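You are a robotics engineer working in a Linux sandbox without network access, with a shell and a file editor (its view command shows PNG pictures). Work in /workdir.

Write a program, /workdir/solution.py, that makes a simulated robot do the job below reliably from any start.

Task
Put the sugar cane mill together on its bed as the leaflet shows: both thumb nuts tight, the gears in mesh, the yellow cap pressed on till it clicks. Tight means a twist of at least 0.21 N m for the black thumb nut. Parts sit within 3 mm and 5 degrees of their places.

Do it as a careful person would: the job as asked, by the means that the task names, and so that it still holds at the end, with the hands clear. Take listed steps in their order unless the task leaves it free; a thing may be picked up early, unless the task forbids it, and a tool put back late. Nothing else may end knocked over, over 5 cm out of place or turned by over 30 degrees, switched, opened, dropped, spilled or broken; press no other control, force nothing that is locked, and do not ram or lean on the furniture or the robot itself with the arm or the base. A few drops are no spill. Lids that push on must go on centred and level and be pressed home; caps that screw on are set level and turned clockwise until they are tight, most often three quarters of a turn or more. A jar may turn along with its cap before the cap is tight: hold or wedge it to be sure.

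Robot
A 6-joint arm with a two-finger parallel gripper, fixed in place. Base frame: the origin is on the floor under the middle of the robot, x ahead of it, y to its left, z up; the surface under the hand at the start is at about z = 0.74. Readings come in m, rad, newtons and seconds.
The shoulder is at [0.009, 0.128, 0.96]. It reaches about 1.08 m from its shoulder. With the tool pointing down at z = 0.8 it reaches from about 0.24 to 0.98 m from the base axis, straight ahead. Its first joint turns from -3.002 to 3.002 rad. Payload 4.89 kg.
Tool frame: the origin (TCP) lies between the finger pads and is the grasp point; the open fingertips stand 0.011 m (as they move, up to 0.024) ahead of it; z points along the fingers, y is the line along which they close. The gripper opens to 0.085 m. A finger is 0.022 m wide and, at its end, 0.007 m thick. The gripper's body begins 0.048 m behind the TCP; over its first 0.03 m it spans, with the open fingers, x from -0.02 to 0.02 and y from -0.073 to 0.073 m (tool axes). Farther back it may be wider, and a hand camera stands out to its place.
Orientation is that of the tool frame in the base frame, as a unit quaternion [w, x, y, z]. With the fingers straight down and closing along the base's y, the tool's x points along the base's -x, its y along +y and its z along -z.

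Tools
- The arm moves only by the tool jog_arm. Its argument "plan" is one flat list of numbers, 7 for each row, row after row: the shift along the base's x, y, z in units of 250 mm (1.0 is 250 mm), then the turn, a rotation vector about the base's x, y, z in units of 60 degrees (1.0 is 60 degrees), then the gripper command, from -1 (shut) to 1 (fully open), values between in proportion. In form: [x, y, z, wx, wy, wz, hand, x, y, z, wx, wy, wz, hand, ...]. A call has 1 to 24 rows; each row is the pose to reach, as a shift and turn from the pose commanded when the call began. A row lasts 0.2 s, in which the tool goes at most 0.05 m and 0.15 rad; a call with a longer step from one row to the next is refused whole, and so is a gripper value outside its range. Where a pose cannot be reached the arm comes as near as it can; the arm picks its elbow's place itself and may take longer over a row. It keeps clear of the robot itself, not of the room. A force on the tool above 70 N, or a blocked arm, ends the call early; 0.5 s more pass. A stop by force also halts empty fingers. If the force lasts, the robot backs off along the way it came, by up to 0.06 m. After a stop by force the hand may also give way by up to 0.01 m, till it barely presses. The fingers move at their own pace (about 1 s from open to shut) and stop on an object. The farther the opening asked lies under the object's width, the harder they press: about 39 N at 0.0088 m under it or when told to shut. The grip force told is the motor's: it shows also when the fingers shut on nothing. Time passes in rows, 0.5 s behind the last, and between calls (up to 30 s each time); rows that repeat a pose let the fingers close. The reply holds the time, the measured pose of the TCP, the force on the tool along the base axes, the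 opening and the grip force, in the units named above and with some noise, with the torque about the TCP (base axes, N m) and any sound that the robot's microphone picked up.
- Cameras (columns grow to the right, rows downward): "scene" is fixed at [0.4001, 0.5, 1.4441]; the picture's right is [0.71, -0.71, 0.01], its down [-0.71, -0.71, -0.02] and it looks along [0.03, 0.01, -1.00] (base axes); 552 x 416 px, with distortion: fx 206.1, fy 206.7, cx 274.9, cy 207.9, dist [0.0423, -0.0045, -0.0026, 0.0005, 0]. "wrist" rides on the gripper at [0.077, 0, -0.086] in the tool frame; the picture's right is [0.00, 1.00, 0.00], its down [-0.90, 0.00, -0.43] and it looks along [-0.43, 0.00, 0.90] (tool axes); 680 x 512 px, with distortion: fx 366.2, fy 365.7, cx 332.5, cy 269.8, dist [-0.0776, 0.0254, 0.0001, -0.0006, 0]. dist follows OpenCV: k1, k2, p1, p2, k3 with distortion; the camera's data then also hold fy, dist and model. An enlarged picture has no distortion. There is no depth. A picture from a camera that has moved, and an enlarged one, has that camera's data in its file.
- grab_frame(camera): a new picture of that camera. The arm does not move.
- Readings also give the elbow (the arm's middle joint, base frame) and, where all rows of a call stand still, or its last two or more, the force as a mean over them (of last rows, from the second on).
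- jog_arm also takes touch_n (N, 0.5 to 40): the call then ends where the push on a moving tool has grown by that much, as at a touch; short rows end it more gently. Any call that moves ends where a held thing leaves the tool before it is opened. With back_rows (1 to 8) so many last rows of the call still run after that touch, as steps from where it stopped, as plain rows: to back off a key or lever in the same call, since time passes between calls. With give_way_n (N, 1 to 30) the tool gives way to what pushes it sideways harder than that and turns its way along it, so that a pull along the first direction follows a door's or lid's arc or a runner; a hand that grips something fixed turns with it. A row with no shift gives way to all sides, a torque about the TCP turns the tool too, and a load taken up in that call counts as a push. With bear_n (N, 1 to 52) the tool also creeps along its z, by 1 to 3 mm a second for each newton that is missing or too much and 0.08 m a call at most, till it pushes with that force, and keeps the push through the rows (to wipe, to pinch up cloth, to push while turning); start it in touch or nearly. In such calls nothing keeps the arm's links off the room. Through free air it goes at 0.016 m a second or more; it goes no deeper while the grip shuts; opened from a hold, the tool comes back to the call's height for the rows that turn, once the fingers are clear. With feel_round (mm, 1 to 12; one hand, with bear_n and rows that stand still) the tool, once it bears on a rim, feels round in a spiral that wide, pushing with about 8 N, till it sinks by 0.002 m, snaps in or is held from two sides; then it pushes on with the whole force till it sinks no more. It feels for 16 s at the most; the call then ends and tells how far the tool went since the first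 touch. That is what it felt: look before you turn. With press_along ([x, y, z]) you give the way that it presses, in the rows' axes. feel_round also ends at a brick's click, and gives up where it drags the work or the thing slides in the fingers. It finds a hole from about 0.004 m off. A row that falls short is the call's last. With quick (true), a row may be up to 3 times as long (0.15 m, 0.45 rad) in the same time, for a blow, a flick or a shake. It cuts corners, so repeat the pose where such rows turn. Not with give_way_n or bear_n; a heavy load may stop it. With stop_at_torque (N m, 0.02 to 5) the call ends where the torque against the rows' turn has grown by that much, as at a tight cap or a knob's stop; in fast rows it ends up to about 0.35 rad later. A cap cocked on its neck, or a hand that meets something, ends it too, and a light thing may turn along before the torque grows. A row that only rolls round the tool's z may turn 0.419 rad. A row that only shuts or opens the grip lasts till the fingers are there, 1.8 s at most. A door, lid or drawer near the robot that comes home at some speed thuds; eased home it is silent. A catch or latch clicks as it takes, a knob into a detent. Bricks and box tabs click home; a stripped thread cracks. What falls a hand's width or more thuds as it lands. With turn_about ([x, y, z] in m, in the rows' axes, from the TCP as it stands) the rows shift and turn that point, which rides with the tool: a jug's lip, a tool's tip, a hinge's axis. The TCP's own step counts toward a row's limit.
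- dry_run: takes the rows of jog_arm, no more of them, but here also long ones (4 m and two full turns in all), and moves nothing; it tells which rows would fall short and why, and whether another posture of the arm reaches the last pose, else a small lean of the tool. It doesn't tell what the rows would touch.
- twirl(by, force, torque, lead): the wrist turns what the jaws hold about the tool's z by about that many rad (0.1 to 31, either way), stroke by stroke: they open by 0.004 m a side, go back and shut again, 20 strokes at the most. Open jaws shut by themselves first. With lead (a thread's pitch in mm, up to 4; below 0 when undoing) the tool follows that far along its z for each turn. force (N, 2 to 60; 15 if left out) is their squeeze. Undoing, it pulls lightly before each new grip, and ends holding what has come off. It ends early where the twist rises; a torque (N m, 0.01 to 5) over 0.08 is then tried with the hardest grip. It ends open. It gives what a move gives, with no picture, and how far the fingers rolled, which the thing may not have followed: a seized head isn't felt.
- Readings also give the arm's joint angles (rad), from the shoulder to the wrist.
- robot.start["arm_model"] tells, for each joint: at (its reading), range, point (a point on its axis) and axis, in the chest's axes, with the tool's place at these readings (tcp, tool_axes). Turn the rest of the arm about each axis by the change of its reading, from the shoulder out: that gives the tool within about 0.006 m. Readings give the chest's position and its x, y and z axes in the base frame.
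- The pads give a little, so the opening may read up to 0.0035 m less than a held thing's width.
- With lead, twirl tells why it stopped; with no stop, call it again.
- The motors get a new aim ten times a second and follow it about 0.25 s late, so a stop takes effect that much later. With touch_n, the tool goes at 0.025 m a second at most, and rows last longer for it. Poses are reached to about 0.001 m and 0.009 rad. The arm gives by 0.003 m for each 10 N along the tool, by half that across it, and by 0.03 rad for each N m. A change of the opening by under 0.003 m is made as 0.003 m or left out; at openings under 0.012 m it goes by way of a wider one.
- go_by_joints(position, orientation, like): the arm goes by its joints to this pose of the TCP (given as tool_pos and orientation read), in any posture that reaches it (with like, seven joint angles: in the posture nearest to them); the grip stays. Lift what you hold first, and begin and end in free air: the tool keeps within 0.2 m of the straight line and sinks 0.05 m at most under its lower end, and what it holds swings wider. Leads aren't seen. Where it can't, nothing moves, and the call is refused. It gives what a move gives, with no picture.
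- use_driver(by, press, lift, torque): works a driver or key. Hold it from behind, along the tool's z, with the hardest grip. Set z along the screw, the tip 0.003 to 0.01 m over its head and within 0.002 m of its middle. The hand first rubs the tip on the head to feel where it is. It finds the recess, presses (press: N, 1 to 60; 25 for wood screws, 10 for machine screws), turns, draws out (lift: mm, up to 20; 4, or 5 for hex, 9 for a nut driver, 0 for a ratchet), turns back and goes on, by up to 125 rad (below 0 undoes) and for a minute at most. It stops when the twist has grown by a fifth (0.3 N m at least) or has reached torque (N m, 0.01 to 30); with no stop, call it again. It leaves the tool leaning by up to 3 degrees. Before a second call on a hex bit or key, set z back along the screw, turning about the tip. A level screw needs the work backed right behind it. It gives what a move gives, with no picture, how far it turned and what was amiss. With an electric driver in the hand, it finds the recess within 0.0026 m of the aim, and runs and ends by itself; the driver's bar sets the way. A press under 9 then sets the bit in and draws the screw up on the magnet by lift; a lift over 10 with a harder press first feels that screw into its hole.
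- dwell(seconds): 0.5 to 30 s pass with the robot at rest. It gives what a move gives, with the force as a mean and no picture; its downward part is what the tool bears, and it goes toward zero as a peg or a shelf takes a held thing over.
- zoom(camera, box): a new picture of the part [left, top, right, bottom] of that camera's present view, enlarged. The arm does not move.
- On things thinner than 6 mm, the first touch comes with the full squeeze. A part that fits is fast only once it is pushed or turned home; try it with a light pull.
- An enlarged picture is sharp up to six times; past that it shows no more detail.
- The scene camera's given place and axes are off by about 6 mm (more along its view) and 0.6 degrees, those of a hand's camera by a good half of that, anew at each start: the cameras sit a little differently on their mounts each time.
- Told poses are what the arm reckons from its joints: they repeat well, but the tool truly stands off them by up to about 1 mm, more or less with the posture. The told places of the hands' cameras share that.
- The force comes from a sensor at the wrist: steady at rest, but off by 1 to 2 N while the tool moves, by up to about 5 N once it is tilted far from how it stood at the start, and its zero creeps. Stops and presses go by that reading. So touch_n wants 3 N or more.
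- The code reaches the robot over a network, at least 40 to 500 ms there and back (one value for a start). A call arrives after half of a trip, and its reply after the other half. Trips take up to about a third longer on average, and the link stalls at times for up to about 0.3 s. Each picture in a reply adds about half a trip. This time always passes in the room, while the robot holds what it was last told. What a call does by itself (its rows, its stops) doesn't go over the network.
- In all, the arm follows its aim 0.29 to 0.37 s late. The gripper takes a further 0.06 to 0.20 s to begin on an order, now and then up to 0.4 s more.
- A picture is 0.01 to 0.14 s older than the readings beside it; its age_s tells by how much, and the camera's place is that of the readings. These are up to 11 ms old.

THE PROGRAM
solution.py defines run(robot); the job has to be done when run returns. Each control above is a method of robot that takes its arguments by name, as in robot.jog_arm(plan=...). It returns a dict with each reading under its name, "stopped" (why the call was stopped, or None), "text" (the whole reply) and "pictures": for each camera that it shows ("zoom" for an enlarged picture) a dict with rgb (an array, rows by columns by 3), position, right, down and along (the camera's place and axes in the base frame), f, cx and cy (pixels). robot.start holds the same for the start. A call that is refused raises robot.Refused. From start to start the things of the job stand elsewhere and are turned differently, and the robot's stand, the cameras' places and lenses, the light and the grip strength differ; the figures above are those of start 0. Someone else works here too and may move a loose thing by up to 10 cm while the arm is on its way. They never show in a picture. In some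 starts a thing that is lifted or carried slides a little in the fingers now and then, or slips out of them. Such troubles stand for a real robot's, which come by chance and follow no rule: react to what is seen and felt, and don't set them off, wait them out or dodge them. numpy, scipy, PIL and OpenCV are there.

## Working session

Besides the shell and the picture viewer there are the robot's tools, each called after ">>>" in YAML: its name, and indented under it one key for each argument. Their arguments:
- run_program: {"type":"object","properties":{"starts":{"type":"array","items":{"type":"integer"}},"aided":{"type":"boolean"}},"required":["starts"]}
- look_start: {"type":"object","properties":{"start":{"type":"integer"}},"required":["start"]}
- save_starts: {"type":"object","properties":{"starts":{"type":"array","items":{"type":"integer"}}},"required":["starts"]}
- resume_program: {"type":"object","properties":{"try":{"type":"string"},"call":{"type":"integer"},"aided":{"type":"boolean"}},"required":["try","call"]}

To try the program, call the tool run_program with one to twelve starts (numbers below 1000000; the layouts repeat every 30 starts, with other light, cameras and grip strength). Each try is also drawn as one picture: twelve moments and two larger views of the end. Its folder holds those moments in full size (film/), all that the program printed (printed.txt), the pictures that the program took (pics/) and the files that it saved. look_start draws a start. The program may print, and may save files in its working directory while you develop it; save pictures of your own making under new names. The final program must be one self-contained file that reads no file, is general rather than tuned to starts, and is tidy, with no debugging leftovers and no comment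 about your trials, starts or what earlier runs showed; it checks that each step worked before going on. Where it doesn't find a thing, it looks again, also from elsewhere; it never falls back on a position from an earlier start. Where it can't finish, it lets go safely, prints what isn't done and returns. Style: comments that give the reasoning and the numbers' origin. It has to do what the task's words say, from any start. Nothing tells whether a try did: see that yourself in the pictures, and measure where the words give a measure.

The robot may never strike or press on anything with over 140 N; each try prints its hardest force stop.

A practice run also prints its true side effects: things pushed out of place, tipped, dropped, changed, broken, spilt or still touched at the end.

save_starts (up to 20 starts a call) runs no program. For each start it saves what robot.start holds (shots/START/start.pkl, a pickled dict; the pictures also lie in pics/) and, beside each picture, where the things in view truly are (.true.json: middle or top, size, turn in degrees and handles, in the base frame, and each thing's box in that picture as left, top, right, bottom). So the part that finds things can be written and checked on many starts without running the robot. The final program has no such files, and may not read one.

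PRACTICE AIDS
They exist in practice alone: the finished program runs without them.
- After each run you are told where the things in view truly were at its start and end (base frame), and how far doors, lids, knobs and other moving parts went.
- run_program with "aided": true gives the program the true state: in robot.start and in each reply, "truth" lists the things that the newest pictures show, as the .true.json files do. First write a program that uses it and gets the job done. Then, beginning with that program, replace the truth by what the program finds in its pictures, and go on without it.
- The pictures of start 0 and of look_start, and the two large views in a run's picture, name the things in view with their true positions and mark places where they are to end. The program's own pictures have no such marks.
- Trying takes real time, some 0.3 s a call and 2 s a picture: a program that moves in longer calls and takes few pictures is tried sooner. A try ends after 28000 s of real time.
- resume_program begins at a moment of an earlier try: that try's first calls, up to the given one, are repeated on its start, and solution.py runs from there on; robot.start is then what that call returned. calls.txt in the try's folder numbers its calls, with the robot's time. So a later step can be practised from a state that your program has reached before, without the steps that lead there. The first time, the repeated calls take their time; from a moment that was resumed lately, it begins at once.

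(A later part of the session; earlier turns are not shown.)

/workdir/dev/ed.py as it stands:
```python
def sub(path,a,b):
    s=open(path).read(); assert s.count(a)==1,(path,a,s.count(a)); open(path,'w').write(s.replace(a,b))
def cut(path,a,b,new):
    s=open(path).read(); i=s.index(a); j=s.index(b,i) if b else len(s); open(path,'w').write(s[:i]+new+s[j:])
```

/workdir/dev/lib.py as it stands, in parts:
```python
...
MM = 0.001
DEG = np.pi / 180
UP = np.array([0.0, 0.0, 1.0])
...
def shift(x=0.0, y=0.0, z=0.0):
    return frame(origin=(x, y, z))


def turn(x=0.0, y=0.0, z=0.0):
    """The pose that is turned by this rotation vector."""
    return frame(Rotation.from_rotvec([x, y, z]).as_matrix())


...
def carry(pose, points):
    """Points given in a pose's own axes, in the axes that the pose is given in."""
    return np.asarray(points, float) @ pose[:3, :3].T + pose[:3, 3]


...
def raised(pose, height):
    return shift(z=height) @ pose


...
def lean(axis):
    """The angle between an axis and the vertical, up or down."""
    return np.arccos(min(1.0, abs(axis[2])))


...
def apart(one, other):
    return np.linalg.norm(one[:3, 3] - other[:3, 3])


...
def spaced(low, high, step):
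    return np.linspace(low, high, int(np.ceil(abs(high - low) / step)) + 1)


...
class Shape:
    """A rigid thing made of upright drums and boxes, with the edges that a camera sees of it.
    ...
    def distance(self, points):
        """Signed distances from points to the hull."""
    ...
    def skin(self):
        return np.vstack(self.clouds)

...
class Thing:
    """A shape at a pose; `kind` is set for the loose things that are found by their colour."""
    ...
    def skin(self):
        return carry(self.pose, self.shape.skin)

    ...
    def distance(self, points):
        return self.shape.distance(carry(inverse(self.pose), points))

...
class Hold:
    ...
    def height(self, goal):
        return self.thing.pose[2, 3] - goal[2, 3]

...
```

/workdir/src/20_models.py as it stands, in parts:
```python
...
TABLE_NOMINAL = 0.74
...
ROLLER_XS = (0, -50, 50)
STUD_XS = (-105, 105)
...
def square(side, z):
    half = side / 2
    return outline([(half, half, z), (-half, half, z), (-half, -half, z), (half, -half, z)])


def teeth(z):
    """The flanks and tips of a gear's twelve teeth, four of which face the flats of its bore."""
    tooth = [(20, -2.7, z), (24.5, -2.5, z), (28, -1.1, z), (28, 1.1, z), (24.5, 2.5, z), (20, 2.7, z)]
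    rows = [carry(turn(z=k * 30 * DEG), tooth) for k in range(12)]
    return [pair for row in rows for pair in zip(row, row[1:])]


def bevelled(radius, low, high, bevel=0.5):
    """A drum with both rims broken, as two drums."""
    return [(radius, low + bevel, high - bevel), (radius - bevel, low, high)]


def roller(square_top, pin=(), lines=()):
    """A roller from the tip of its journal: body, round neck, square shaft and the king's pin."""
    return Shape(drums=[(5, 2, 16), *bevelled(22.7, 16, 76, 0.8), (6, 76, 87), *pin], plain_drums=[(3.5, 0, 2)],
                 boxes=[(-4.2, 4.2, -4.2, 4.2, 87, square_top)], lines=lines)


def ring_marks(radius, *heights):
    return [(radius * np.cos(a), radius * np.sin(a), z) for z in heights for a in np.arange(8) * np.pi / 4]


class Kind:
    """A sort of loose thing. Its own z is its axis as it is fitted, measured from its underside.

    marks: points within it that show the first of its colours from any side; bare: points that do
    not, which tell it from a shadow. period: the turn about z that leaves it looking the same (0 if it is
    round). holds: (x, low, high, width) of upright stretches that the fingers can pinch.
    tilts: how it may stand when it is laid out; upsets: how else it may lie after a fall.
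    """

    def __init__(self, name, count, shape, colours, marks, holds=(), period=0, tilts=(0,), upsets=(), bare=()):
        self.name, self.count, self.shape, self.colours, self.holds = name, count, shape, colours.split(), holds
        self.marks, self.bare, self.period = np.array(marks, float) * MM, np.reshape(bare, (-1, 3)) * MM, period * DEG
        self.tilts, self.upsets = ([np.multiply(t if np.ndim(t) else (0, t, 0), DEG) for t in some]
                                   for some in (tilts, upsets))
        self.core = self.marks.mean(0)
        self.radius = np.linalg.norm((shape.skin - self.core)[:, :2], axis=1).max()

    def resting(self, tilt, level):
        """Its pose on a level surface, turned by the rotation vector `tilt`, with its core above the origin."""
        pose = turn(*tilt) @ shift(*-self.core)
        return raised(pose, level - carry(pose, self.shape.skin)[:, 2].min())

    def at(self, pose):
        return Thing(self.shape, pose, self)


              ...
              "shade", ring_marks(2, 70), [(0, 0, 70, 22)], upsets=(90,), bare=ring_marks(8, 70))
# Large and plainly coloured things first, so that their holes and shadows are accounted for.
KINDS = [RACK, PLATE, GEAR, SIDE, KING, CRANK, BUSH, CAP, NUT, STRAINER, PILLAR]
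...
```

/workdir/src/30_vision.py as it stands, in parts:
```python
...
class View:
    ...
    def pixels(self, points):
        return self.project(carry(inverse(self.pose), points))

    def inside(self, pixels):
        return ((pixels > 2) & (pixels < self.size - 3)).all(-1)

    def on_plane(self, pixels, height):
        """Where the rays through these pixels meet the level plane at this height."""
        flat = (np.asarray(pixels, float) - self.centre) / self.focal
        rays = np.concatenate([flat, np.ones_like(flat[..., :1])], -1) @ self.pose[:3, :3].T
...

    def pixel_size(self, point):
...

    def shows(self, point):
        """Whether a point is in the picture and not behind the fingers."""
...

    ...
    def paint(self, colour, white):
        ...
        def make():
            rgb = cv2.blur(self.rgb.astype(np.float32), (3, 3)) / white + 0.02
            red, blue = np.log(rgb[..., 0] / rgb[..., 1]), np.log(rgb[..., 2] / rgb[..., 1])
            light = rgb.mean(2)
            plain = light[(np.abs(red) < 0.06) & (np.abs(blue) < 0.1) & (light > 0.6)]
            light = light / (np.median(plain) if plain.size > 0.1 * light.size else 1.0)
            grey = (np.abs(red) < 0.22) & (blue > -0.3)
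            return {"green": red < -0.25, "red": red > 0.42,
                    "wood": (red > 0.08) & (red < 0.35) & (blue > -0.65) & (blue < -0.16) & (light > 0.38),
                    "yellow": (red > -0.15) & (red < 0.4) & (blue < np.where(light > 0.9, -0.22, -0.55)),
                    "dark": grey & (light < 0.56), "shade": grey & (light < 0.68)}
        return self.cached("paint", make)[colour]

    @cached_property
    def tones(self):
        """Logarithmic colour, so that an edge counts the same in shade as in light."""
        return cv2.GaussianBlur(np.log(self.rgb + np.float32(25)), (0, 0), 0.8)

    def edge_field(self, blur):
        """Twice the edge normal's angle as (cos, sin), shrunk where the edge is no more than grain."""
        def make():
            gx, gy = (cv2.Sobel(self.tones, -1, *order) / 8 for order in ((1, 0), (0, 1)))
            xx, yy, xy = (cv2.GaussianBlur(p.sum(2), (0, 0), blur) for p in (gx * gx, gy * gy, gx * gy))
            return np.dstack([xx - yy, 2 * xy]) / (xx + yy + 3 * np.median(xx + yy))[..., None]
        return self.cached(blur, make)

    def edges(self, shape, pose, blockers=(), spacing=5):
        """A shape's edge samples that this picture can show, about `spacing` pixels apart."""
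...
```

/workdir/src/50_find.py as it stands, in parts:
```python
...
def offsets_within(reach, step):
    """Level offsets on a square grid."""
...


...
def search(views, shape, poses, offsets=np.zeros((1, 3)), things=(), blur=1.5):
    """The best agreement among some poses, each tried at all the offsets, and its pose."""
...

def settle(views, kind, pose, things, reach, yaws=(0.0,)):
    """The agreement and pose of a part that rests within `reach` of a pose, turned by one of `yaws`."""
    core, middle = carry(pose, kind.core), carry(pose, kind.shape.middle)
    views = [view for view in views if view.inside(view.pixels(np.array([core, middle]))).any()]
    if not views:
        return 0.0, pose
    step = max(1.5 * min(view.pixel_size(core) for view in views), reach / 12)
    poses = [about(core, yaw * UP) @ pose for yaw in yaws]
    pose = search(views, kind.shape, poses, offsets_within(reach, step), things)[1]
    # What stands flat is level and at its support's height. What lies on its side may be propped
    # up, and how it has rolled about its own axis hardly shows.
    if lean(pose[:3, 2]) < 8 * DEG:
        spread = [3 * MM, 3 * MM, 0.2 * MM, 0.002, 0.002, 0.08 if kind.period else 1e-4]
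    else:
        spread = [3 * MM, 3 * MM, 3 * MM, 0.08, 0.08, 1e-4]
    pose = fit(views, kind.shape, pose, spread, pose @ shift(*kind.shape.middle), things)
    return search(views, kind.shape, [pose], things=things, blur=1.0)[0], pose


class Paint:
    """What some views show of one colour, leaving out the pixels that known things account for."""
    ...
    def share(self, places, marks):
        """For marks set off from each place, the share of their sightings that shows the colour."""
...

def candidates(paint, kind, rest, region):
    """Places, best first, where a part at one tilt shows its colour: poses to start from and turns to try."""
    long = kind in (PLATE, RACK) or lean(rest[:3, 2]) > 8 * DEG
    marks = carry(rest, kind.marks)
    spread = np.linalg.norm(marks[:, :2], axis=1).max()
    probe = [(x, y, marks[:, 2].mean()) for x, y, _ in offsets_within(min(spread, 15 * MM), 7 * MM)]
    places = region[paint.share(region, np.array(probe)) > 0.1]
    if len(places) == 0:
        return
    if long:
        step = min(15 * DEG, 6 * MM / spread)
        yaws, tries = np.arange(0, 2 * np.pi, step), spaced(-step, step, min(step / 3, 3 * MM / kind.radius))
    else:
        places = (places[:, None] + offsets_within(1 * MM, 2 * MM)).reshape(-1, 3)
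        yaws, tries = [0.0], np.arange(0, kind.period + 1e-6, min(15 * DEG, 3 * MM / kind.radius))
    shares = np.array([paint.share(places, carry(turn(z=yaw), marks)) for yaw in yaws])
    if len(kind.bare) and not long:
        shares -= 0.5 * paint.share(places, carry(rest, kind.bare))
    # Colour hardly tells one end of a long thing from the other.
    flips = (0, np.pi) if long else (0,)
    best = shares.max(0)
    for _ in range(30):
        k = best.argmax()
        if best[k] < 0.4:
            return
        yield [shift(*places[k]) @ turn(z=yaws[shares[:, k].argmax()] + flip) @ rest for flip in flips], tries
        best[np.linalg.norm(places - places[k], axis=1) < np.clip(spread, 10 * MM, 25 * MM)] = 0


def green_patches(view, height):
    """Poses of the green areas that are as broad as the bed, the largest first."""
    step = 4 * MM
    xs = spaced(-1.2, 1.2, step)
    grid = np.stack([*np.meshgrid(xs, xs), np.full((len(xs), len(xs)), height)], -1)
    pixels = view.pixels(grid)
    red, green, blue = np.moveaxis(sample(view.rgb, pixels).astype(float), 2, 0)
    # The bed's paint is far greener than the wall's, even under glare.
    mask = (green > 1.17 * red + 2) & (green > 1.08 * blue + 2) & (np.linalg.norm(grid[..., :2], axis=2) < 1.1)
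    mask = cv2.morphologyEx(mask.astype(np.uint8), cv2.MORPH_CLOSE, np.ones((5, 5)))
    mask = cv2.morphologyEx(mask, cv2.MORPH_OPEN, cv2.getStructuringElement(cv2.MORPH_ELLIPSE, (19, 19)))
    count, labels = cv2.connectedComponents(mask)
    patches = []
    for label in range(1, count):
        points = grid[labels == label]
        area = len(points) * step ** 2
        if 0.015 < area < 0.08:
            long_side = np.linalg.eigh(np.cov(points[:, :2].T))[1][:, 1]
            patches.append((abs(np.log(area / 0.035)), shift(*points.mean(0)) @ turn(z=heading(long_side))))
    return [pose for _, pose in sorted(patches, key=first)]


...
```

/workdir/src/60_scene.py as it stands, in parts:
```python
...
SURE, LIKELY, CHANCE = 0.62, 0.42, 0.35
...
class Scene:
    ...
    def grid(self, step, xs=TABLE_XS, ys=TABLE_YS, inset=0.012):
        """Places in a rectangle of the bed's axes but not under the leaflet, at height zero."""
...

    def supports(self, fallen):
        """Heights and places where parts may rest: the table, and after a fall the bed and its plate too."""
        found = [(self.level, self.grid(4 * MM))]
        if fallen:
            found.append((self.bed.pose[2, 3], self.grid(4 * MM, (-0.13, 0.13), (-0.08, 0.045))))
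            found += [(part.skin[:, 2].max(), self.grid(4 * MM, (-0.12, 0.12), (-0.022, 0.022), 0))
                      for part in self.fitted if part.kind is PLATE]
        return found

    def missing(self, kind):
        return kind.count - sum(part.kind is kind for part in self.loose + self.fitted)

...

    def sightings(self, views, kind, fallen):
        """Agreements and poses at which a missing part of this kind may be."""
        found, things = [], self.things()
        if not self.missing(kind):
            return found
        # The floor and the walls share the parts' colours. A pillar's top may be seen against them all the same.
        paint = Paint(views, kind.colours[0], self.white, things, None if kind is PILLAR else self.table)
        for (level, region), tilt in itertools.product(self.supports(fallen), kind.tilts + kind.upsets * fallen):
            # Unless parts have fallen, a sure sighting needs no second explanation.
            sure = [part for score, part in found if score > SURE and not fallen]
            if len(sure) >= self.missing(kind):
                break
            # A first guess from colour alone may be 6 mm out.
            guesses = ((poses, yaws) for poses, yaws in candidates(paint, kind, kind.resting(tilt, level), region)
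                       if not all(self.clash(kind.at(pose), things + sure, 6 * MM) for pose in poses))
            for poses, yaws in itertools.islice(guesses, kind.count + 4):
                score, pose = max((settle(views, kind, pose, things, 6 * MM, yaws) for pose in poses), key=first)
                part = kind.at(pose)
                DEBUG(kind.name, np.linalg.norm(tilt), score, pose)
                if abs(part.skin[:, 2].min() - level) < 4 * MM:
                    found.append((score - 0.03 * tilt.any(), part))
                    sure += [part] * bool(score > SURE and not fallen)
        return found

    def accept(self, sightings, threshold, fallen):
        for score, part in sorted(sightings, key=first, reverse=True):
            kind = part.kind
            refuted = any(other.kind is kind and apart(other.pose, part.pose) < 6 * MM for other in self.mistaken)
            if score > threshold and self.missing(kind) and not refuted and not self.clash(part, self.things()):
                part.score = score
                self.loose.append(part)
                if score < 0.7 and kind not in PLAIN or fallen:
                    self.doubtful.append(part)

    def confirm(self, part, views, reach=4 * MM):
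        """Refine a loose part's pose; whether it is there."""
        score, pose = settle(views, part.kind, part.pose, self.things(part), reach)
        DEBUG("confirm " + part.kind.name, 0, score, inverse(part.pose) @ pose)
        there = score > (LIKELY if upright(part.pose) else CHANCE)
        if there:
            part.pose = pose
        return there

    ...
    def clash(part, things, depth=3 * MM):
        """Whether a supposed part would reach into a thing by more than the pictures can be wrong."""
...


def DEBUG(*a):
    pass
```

```bash
cd /workdir/dev && python3 - <<'EOF'
from ed import *
m='../src/20_models.py'
cut(m,'class Kind:','# Large and plainly','''class Cue:
    """How to spot a part: `marks` are points within it that show the colour from any side, `bare` are
    points that do not, which tell it from a shadow, and `tilts` (degrees) are how it may rest."""

    def __init__(self, colour, marks, tilts=(0,), bare=()):
        self.colour, self.marks, self.bare = colour, np.multiply(marks, MM), np.reshape(bare, (-1, 3)) * MM
        self.tilts = [np.multiply(tilt if np.ndim(tilt) else (0, tilt, 0), DEG) for tilt in tilts]


class Kind:
    """A sort of loose thing. Its own z is its axis as it is fitted, measured from its underside.

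    cues: one for the part as it is laid out, and one for how else it may lie after a fall.
    colours: all that it may pass for. period: the turn about z that leaves it looking the same (0 if it
    is round). holds: (x, low, high, width) of upright stretches that the fingers can pinch.
    """

    def __init__(self, name, count, shape, colours, cues, holds=(), period=0):
        self.name, self.count, self.shape, self.colours = name, count, shape, colours.split()
        self.cues, self.holds, self.period = cues, holds, period * DEG
        self.core = cues[0].marks.mean(0)

    def resting(self, tilt, level=0.0):
        """Its pose on a level surface, turned by the rotation vector `tilt`, with its core above the origin."""
        pose = turn(*tilt) @ shift(*-self.core)
        return raised(pose, level - carry(pose, self.shape.skin)[:, 2].min())

    def at(self, pose):
        return Thing(self.shape, pose, self)


# A fit mends some 10 degrees, so after a fall the tilts are tried twice that far apart.
TUMBLED = np.arange(1, 10) * 20


def roller_cues(colour):
    """A roller stands on a narrow tip, so even as laid out it may have toppled, or lean on something."""
    marks = ring_marks(17, 20, 45, 70)
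    return Cue(colour, marks, (0, 90, 75, 60, 45, 30)), Cue(colour, marks, (15, 105, 120, 135, 150))


SIDE = Kind("side roller", 2, roller(104, lines=square(5.4, 108)), "wood", roller_cues("wood"), [(0, 16, 76, 46)], 90)
KING = Kind("king roller", 1, roller(121, [(3.7, 121, 132)]), "dark shade metal", roller_cues("dark"),
            [(0, 16, 76, 46)], 90)
RACK = Kind("rack", 1,
            Shape(boxes=[(-144, 144, -34, 34, 0, 20)],
                  rims=[(15.6, 20, 109, 0)] + [(5.6, 20, x, 0) for x in (39, -35, -109)]),
            "wood", [Cue("wood", [(x, y, 18) for x in (-138, -70, 0, 70, 138) for y in (-28, 28)])], period=360)
PLATE_MARKS = [(x, y, 8) for x in (-118, -75, -25, 25, 75, 118) for y in (-17, 17)]
PLATE = Kind("top plate", 1,
             Shape(boxes=[(-122, 122, -22, 22, 0, 10)],
                   rims=[(6.5, 10, x, 0) for x in ROLLER_XS] + [(4.7, 10, x, 0) for x in STUD_XS]),
             "green", [Cue("green", PLATE_MARKS), Cue("green", PLATE_MARKS, (9, 18, 27, (25, 0, 0), (50, 0, 0)))],
             [(x, 0, 10, 44) for x in (0, -15, 15, -45, 45, -75, 75, -110, 110)], 180)
# The thin disc halfway up a gear's teeth hides their far face.
GEAR = Kind("gear", 3,
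            Shape(drums=[(12, 10, 22)], plain_drums=[(20, 0, 10), (28, 4, 6)],
                  lines=teeth(0) + teeth(10) + square(9.2, 0) + square(9.2, 22),
                  hull=Shape(drums=[(28, 0, 10), (12, 10, 22)])),
            "red", [Cue("red", ring_marks(18, 8)), Cue("red", ring_marks(19, 2, 8) + ring_marks(10, 20), TUMBLED)],
            [(0, 10, 22, 24)], 90)
ARM = dict(drums=[(12.5, 0, 12)], boxes=[(10, 117, -8, 8, 3, 11)])
HANDLE = dict(tapers=[(7.2, 10.4, 11, 21.5, 108, 0), (10.4, 11.3, 21.5, 46, 108, 0), (11.3, 8.8, 46, 56, 108, 0)],
              plain_drums=[(7.2, 11, 22, 108, 0), (10.4, 21.5, 47, 108, 0), (8.8, 46, 56, 108, 0)],
              rims=[(7.2, 11.2, 108, 0), (8.8, 56, 108, 0)])
HANDLE_MARKS = np.add(ring_marks(6, 25, 45), (108, 0, 0))
CRANK = Kind("crank", 1,
             Shape(**ARM, **HANDLE, lines=square(9.2, 12),
                   hull=Shape(**ARM, plain_drums=[(11, 11, 53, 108, 0), (7.5, 53, 58, 108, 0)])),
             "wood dark shade metal",
             [Cue("wood", HANDLE_MARKS),
              Cue("wood", HANDLE_MARKS, [12, -12, 25, -25] + [(roll, 0, 0) for roll in (25, -25, 60, -60, 90, -90)])],
             [(x, 3, 11, 16) for x in (50, 35, 65, 76)] + [(108, 30, 52, 22)], 360)
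BUSH = Kind("bush", 3, Shape(drums=[(9, 0, 12), *bevelled(14, 12, 20)], rims=[(5.4, 20), (5.4, 0)]),
            "yellow", [Cue("yellow", ring_marks(11, 17)), Cue("yellow", ring_marks(12, 17) + ring_marks(7, 2), TUMBLED)],
            [(0, 12, 20, 28)])
CAP = Kind("cap", 1,
           Shape(drums=[(11, 0, 11)], rims=[(10.7, 13), (4, 0)],
                 plain_drums=[(10.7, 11, 13), (9.5, 13, 14.3), (6, 14.3, 15.7)]),
           "yellow", [Cue("yellow", ring_marks(7, 9) + [(0, 0, 9)]), Cue("yellow", ring_marks(9, 2, 12), TUMBLED)],
           [(0, 0, 13, 22)])
# Standing, the grey parts show by their dark hollows. Upset, they show only by their many edges.
NUT = Kind("thumb nut", 2, Shape(drums=bevelled(14.8, 3, 15), plain_drums=[(11, 0, 3)], rims=[(4.2, 15), (4.2, 0)]),
           "dark shade metal",
           [Cue("dark", ring_marks(11, 11), bare=ring_marks(26, 8)), Cue("metal", ring_marks(13, 5, 13), TUMBLED)],
           [(0, 3, 15, 30)])
STRAINER = Kind("strainer", 1, Shape(drums=[(15, 0, 12), *bevelled(19, 12, 21)], rims=[(13, 21)]), "shade metal",
                [Cue("shade", ring_marks(8, 18), bare=ring_marks(16, 21)),
                 Cue("metal", ring_marks(13, 2) + ring_marks(17, 19), (0, *TUMBLED))], [(0, 12, 21, 38)])
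PILLAR = Kind("pillar", 2, Shape(drums=bevelled(11, 0, 70), rims=[(4.4, 70), (4.4, 0)]), "shade metal",
              [Cue("shade", ring_marks(2, 70), bare=ring_marks(8, 70)),
               Cue("metal", ring_marks(9, 3, 35, 67), (90, 75, 60, 45, 30))], [(0, 0, 70, 22)])
''')
v='../src/30_vision.py'
sub(v,'''            return {"green": red < -0.25, "red": red > 0.42,
''','''            # Shadows are soft, so it is sharp edges, and the gaps between them, that show bare metal.
            sharp = np.linalg.norm(self.slopes, axis=(0, 3)) > 0.06
            gap = int(0.012 / self.pixel_size(self.on_plane(self.size / 2, TABLE_NOMINAL))) | 1
            sharp = cv2.morphologyEx(np.uint8(sharp & grey), cv2.MORPH_CLOSE, np.ones((gap, gap))) > 0
            return {"green": red < -0.25, "red": red > 0.42, "metal": sharp | grey & (light < 0.4),
''')
sub(v,'''    def edge_field(self, blur):''','''    @cached_property
    def slopes(self):
        return np.array([cv2.Sobel(self.tones, -1, *order) / 8 for order in ((1, 0), (0, 1))])

    def edge_field(self, blur):''')
sub(v,'gx, gy = (cv2.Sobel(self.tones, -1, *order) / 8 for order in ((1, 0), (0, 1)))','gx, gy = self.slopes')
f='../src/50_find.py'
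cut(f,'def candidates(','def green_patches','''def candidates(paint, kind, cue, rest, region):
    """Places, best first, where a part at one tilt shows its colour: poses to start from and turns to try."""
    marks, flat = carry(rest, cue.marks), lean(rest[:3, 2]) < 8 * DEG
    middle = marks.mean(0)
    spread = np.linalg.norm((marks - middle)[:, :2], axis=1).max()
    # Places are those of the marks' middle, and the part turns about that.
    rest, marks = shift(*-middle * (1, 1, 0)) @ rest, marks - middle * (1, 1, 0)
    places = region[paint.share(region, offsets_within(min(spread, 15 * MM), 7 * MM) + middle * UP) > 0.1]
    if len(places) == 0:
        return
    fine = min(15 * DEG, 3 * MM / np.linalg.norm(carry(rest, kind.shape.corners)[:, :2], axis=1).max())
    # Colour shows how a long thing is turned, though hardly which end is which.
    if spread > 26 * MM:
        step = min(15 * DEG, 6 * MM / spread)
        yaws, flips, tries = np.arange(0, 2 * np.pi, step), (0, np.pi), spaced(-step, step, min(step / 3, fine))
    else:
        places = (places[:, None] + offsets_within(1 * MM, 2 * MM)).reshape(-1, 3)
        yaws, flips, tries = [0.0], [0.0], np.arange(0, (kind.period if flat else 2 * np.pi) + 1e-6, fine)
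    shares = np.array([paint.share(places, carry(turn(z=yaw), marks)) for yaw in yaws])
    if len(cue.bare):
        shares -= 0.5 * paint.share(places, carry(rest, cue.bare))
    best = shares.max(0)
    for _ in range(30):
        k = best.argmax()
        if best[k] < 0.4:
            return
        yaw = yaws[shares[:, k].argmax()]
        yield [[shift(*places[k]) @ turn(z=yaw + flip + more) @ rest for more in tries] for flip in flips]
        best[np.linalg.norm(places - places[k], axis=1) < np.clip(spread, 10 * MM, 25 * MM)] = 0


''')
cut(f,'def settle(','    # What stands flat','''def settle(views, kind, poses, things, reach):
    """The agreement and pose of a part that rests within `reach` of one of some poses."""
    core, middle = carry(poses[0], kind.core), carry(poses[0], kind.shape.middle)
    views = [view for view in views if view.inside(view.pixels(np.array([core, middle]))).any()]
    if not views:
        return 0.0, poses[0]
    step = max(1.5 * min(view.pixel_size(core) for view in views), reach / 12)
    pose = search(views, kind.shape, poses, offsets_within(reach, step), things)[1]
''')
sub(f,'''    # What stands flat is level and at its support's height. What lies on its side may be propped
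    # up, and how it has rolled about its own axis hardly shows.''','''    # What stands flat is level and at its support's height. What lies on its side may be propped
    # up, and how a roller has rolled about its own axis hardly shows.''')
sub(f,'spread = [3 * MM, 3 * MM, 3 * MM, 0.08, 0.08, 1e-4]','spread = [3 * MM, 3 * MM, 3 * MM, 0.08, 0.08, 0.08 if kind in (GEAR, CRANK, PLATE) else 1e-4]')
s='../src/60_scene.py'
cut(s,'    def supports(','    def missing(','''    def supports(self, fallen):
        """Places where parts may rest: on the table, and after a fall on top of the things there too."""
        tops = [thing.skin[thing.distance(thing.skin + 2 * MM * UP) > 1.9 * MM]
                for thing in self.things(self.leaflet) if fallen]
        return np.vstack([self.grid(4 * MM) + self.level * UP, *tops])

''')
cut(s,'    def sightings(','    def accept(','''    def sightings(self, views, kind, fallen):
        """Agreements and poses at which a missing part of this kind may be."""
        found, sure, things = [], [], self.things()
        if not self.missing(kind):
            return found
        region = self.supports(fallen)
        for cue in kind.cues[:1 + fallen]:
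            # The floor and the walls share the parts' colours. A pillar's top may be seen against them all the same.
            paint = Paint(views, cue.colour, self.white, things, None if cue is PILLAR.cues[0] else self.table)
            for tilt in itertools.takewhile(lambda _: len(sure) < self.missing(kind), cue.tilts):
                # A first guess from colour alone may be 6 mm out.
                guesses = (guess for guess in candidates(paint, kind, cue, kind.resting(tilt), region)
                           if not all(self.clash(kind.at(poses[len(poses) // 2]), things + sure, 6 * MM) for poses in guess))
                for guess in itertools.islice(guesses, kind.count + 4):
                    score, pose = max((settle(views, kind, poses, things, 6 * MM) for poses in guess), key=first)
                    part = kind.at(pose)
                    DEBUG(kind.name, np.linalg.norm(tilt), score, pose)
                    if abs(part.skin[:, 2].min() - kind.at(guess[0][0]).skin[:, 2].min()) < (4 + 4 * fallen) * MM:
                        found.append((score - 0.03 * tilt.any(), part))
                        # Unless parts have fallen, a sure sighting needs no second explanation.
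                        sure += [part] * bool(score > SURE and not fallen)
        return found

''')
sub(s,'settle(views, part.kind, part.pose, self.things(part), reach)','settle(views, part.kind, [part.pose], self.things(part), reach)')
EOF
./build.sh dev/tail_trace.py; cat t_find.py; cat t_plan.py
```

```text
from util import *
import lib,time
NAMES={'brass bush':BUSH,'juice strainer':STRAINER,'pale side roller':SIDE,'dark king roller':KING,'spacer pillar':PILLAR,'green top plate':PLATE,'black thumb nut':NUT,'red gear':GEAR,'mill crank':CRANK,'yellow crank cap':CAP,'roller rack':RACK}
if __name__=='__main__':
  for s in map(int,sys.argv[1:]):
    S,B,V=survey_of(s); t=time.time(); log=[]
    lib.DEBUG=lambda n,tl,sc,p:log.append((n,round(tl/DEG),round(float(sc),2),(inverse(B)@p)[:2,3]*1e3))
    sc=Scene(B); sc.find_backdrop(S); t1=time.time(); sc.find_parts(S)
    print('== start',s,round(t1-t,1),round(time.time()-t1,1),'missing',[k.name for k in KINDS if sc.missing(k)],'doubt',[f'{p.kind.name} {p.score:.2f}' for p in sc.doubtful], sc.leaflet is not None)
    T={(t['name'],tuple(np.round(t['centre'],2))):t for v in V for t in (v.truth or [])}.values()
    for p in sc.loose:
        c=[t for t in T if NAMES.get(t['name']) is p.kind]
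        t=min(c,key=lambda t:np.linalg.norm(t['centre']-p.middle)) if c else None
        if (t and np.linalg.norm(p.middle-t['centre'])>.004) or p.score<.5 or p.pose[2,2]<.9: print(f'  {p.kind.name:12s} {p.score:.2f} tilt {np.arccos(p.pose[2,2])/DEG:.0f} yaw {heading(p.pose[:3,0])/DEG:.0f}',*([(p.middle-t['centre'])*1e3,t['tilt'],t['yaw']] if t else []))
    pickle.dump((B,sc.leaflet.pose,[(KINDS.index(p.kind),p.pose) for p in sc.loose]),open(f'/workdir/dev/scene_{s}.pkl','wb'))
    mont([overlay(v,[(v.edges(p.shape,p.pose,sc.things(p),3),p.pose) for p in sc.things()],1.3) for v in S[:2]+S[5:7]],f'/tmp/m{s}.png',2,1)
from util import *
import time,lib
class R: pass
def arm_of(s):
    run=[r for r in glob.glob(f'/workdir/runs/0[01][27]_start{s}') if '007' in r or '012' in r][0]
    f=open(run+'/rec.pkl','rb'); n,kw,d=pickle.load(f)
    for v in d['pictures'].values(): v['rgb']=cv2.imdecode(v['rgb'],1)
    r=R(); r.start=d; r.Refused=KeyError; return r
def goto(arm,T):
    j=arm.solve(T); assert j is not None; arm.pose=T; arm.joints=j
def desc(plan):
    T=plan.part.pose@plan.grasp.tool
    return f'{plan.part.kind.name} worth {plan.worth:.1f} lean {lean(T[:3,2])/DEG:.0f}->{lean((plan.goal@plan.grasp.tool)[:3,2])/DEG:.0f} w {plan.grasp.width*1e3:.0f} slide {np.linalg.norm(plan.slide)*1e3:.0f}'+' DRAG'*(not plan.grasp.lifts)+' lying'*(not upright(plan.goal))
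class Fake(Job):
    def take(s,plan):
        s.plan=plan; goto(s.arm,shift(*plan.slide)@plan.part.pose@plan.grasp.tool); s.scene.loose.remove(plan.part)
    def route(s,goal,h):
        g=s.plan.grasp; r=s.lookout.room().route(raised(goal,h+.015)@g.tool,[(hand_shape(round(g.width,3)),np.eye(4)),(s.plan.part.shape,inverse(g.tool))],.012)
        return r and [round((p[2,3]-s.scene.level)*1e3) for p in r]
    def put_down(s,goal):
        print('    stage',desc(s.plan),s.route(goal,0)); s.scene.loose.append(s.plan.part.kind.at(goal))
    def let_go(s,*a):
        print('    stage',desc(s.plan)); return s.plan.part.kind.at(s.plan.goal)
    def go_at(s,place):
        if not any(p.kind is place.kind for p in s.scene.loose): print('   none',place.kind.name); return True
        plan=s.plan_for(place)
        if plan is None: return False
        s.take(plan); r=s.route(plan.goal,place.mouth)
        if plan.worth<2 or plan.slide.any() or r is None: print('    fit',desc(plan),r)
        s.scene.fitted.append(place.kind.at(plan.goal)); return True
def job_of(s):
    B,L,parts=pickle.load(open(f'/workdir/dev/scene_{s}.pkl','rb')); J=Fake(arm_of(s))
    sc=J.lookout.scene=Scene(B); sc.leaflet=Thing(LEAFLET,L); sc.loose=[KINDS[k].at(p) for k,p in parts]
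    J.lookout.set_up=lambda:None; J.lookout.inspect=lambda p:True; return J
if __name__=='__main__':
  lib.MOST_GOES=4
  for s in map(int,sys.argv[1:]):
    J=job_of(s); print('== start',s); t0=time.time()
    try: J.assemble()
    except GiveUp as e: print('  GIVEUP',e)
    print('   total',round(time.time()-t0))
```

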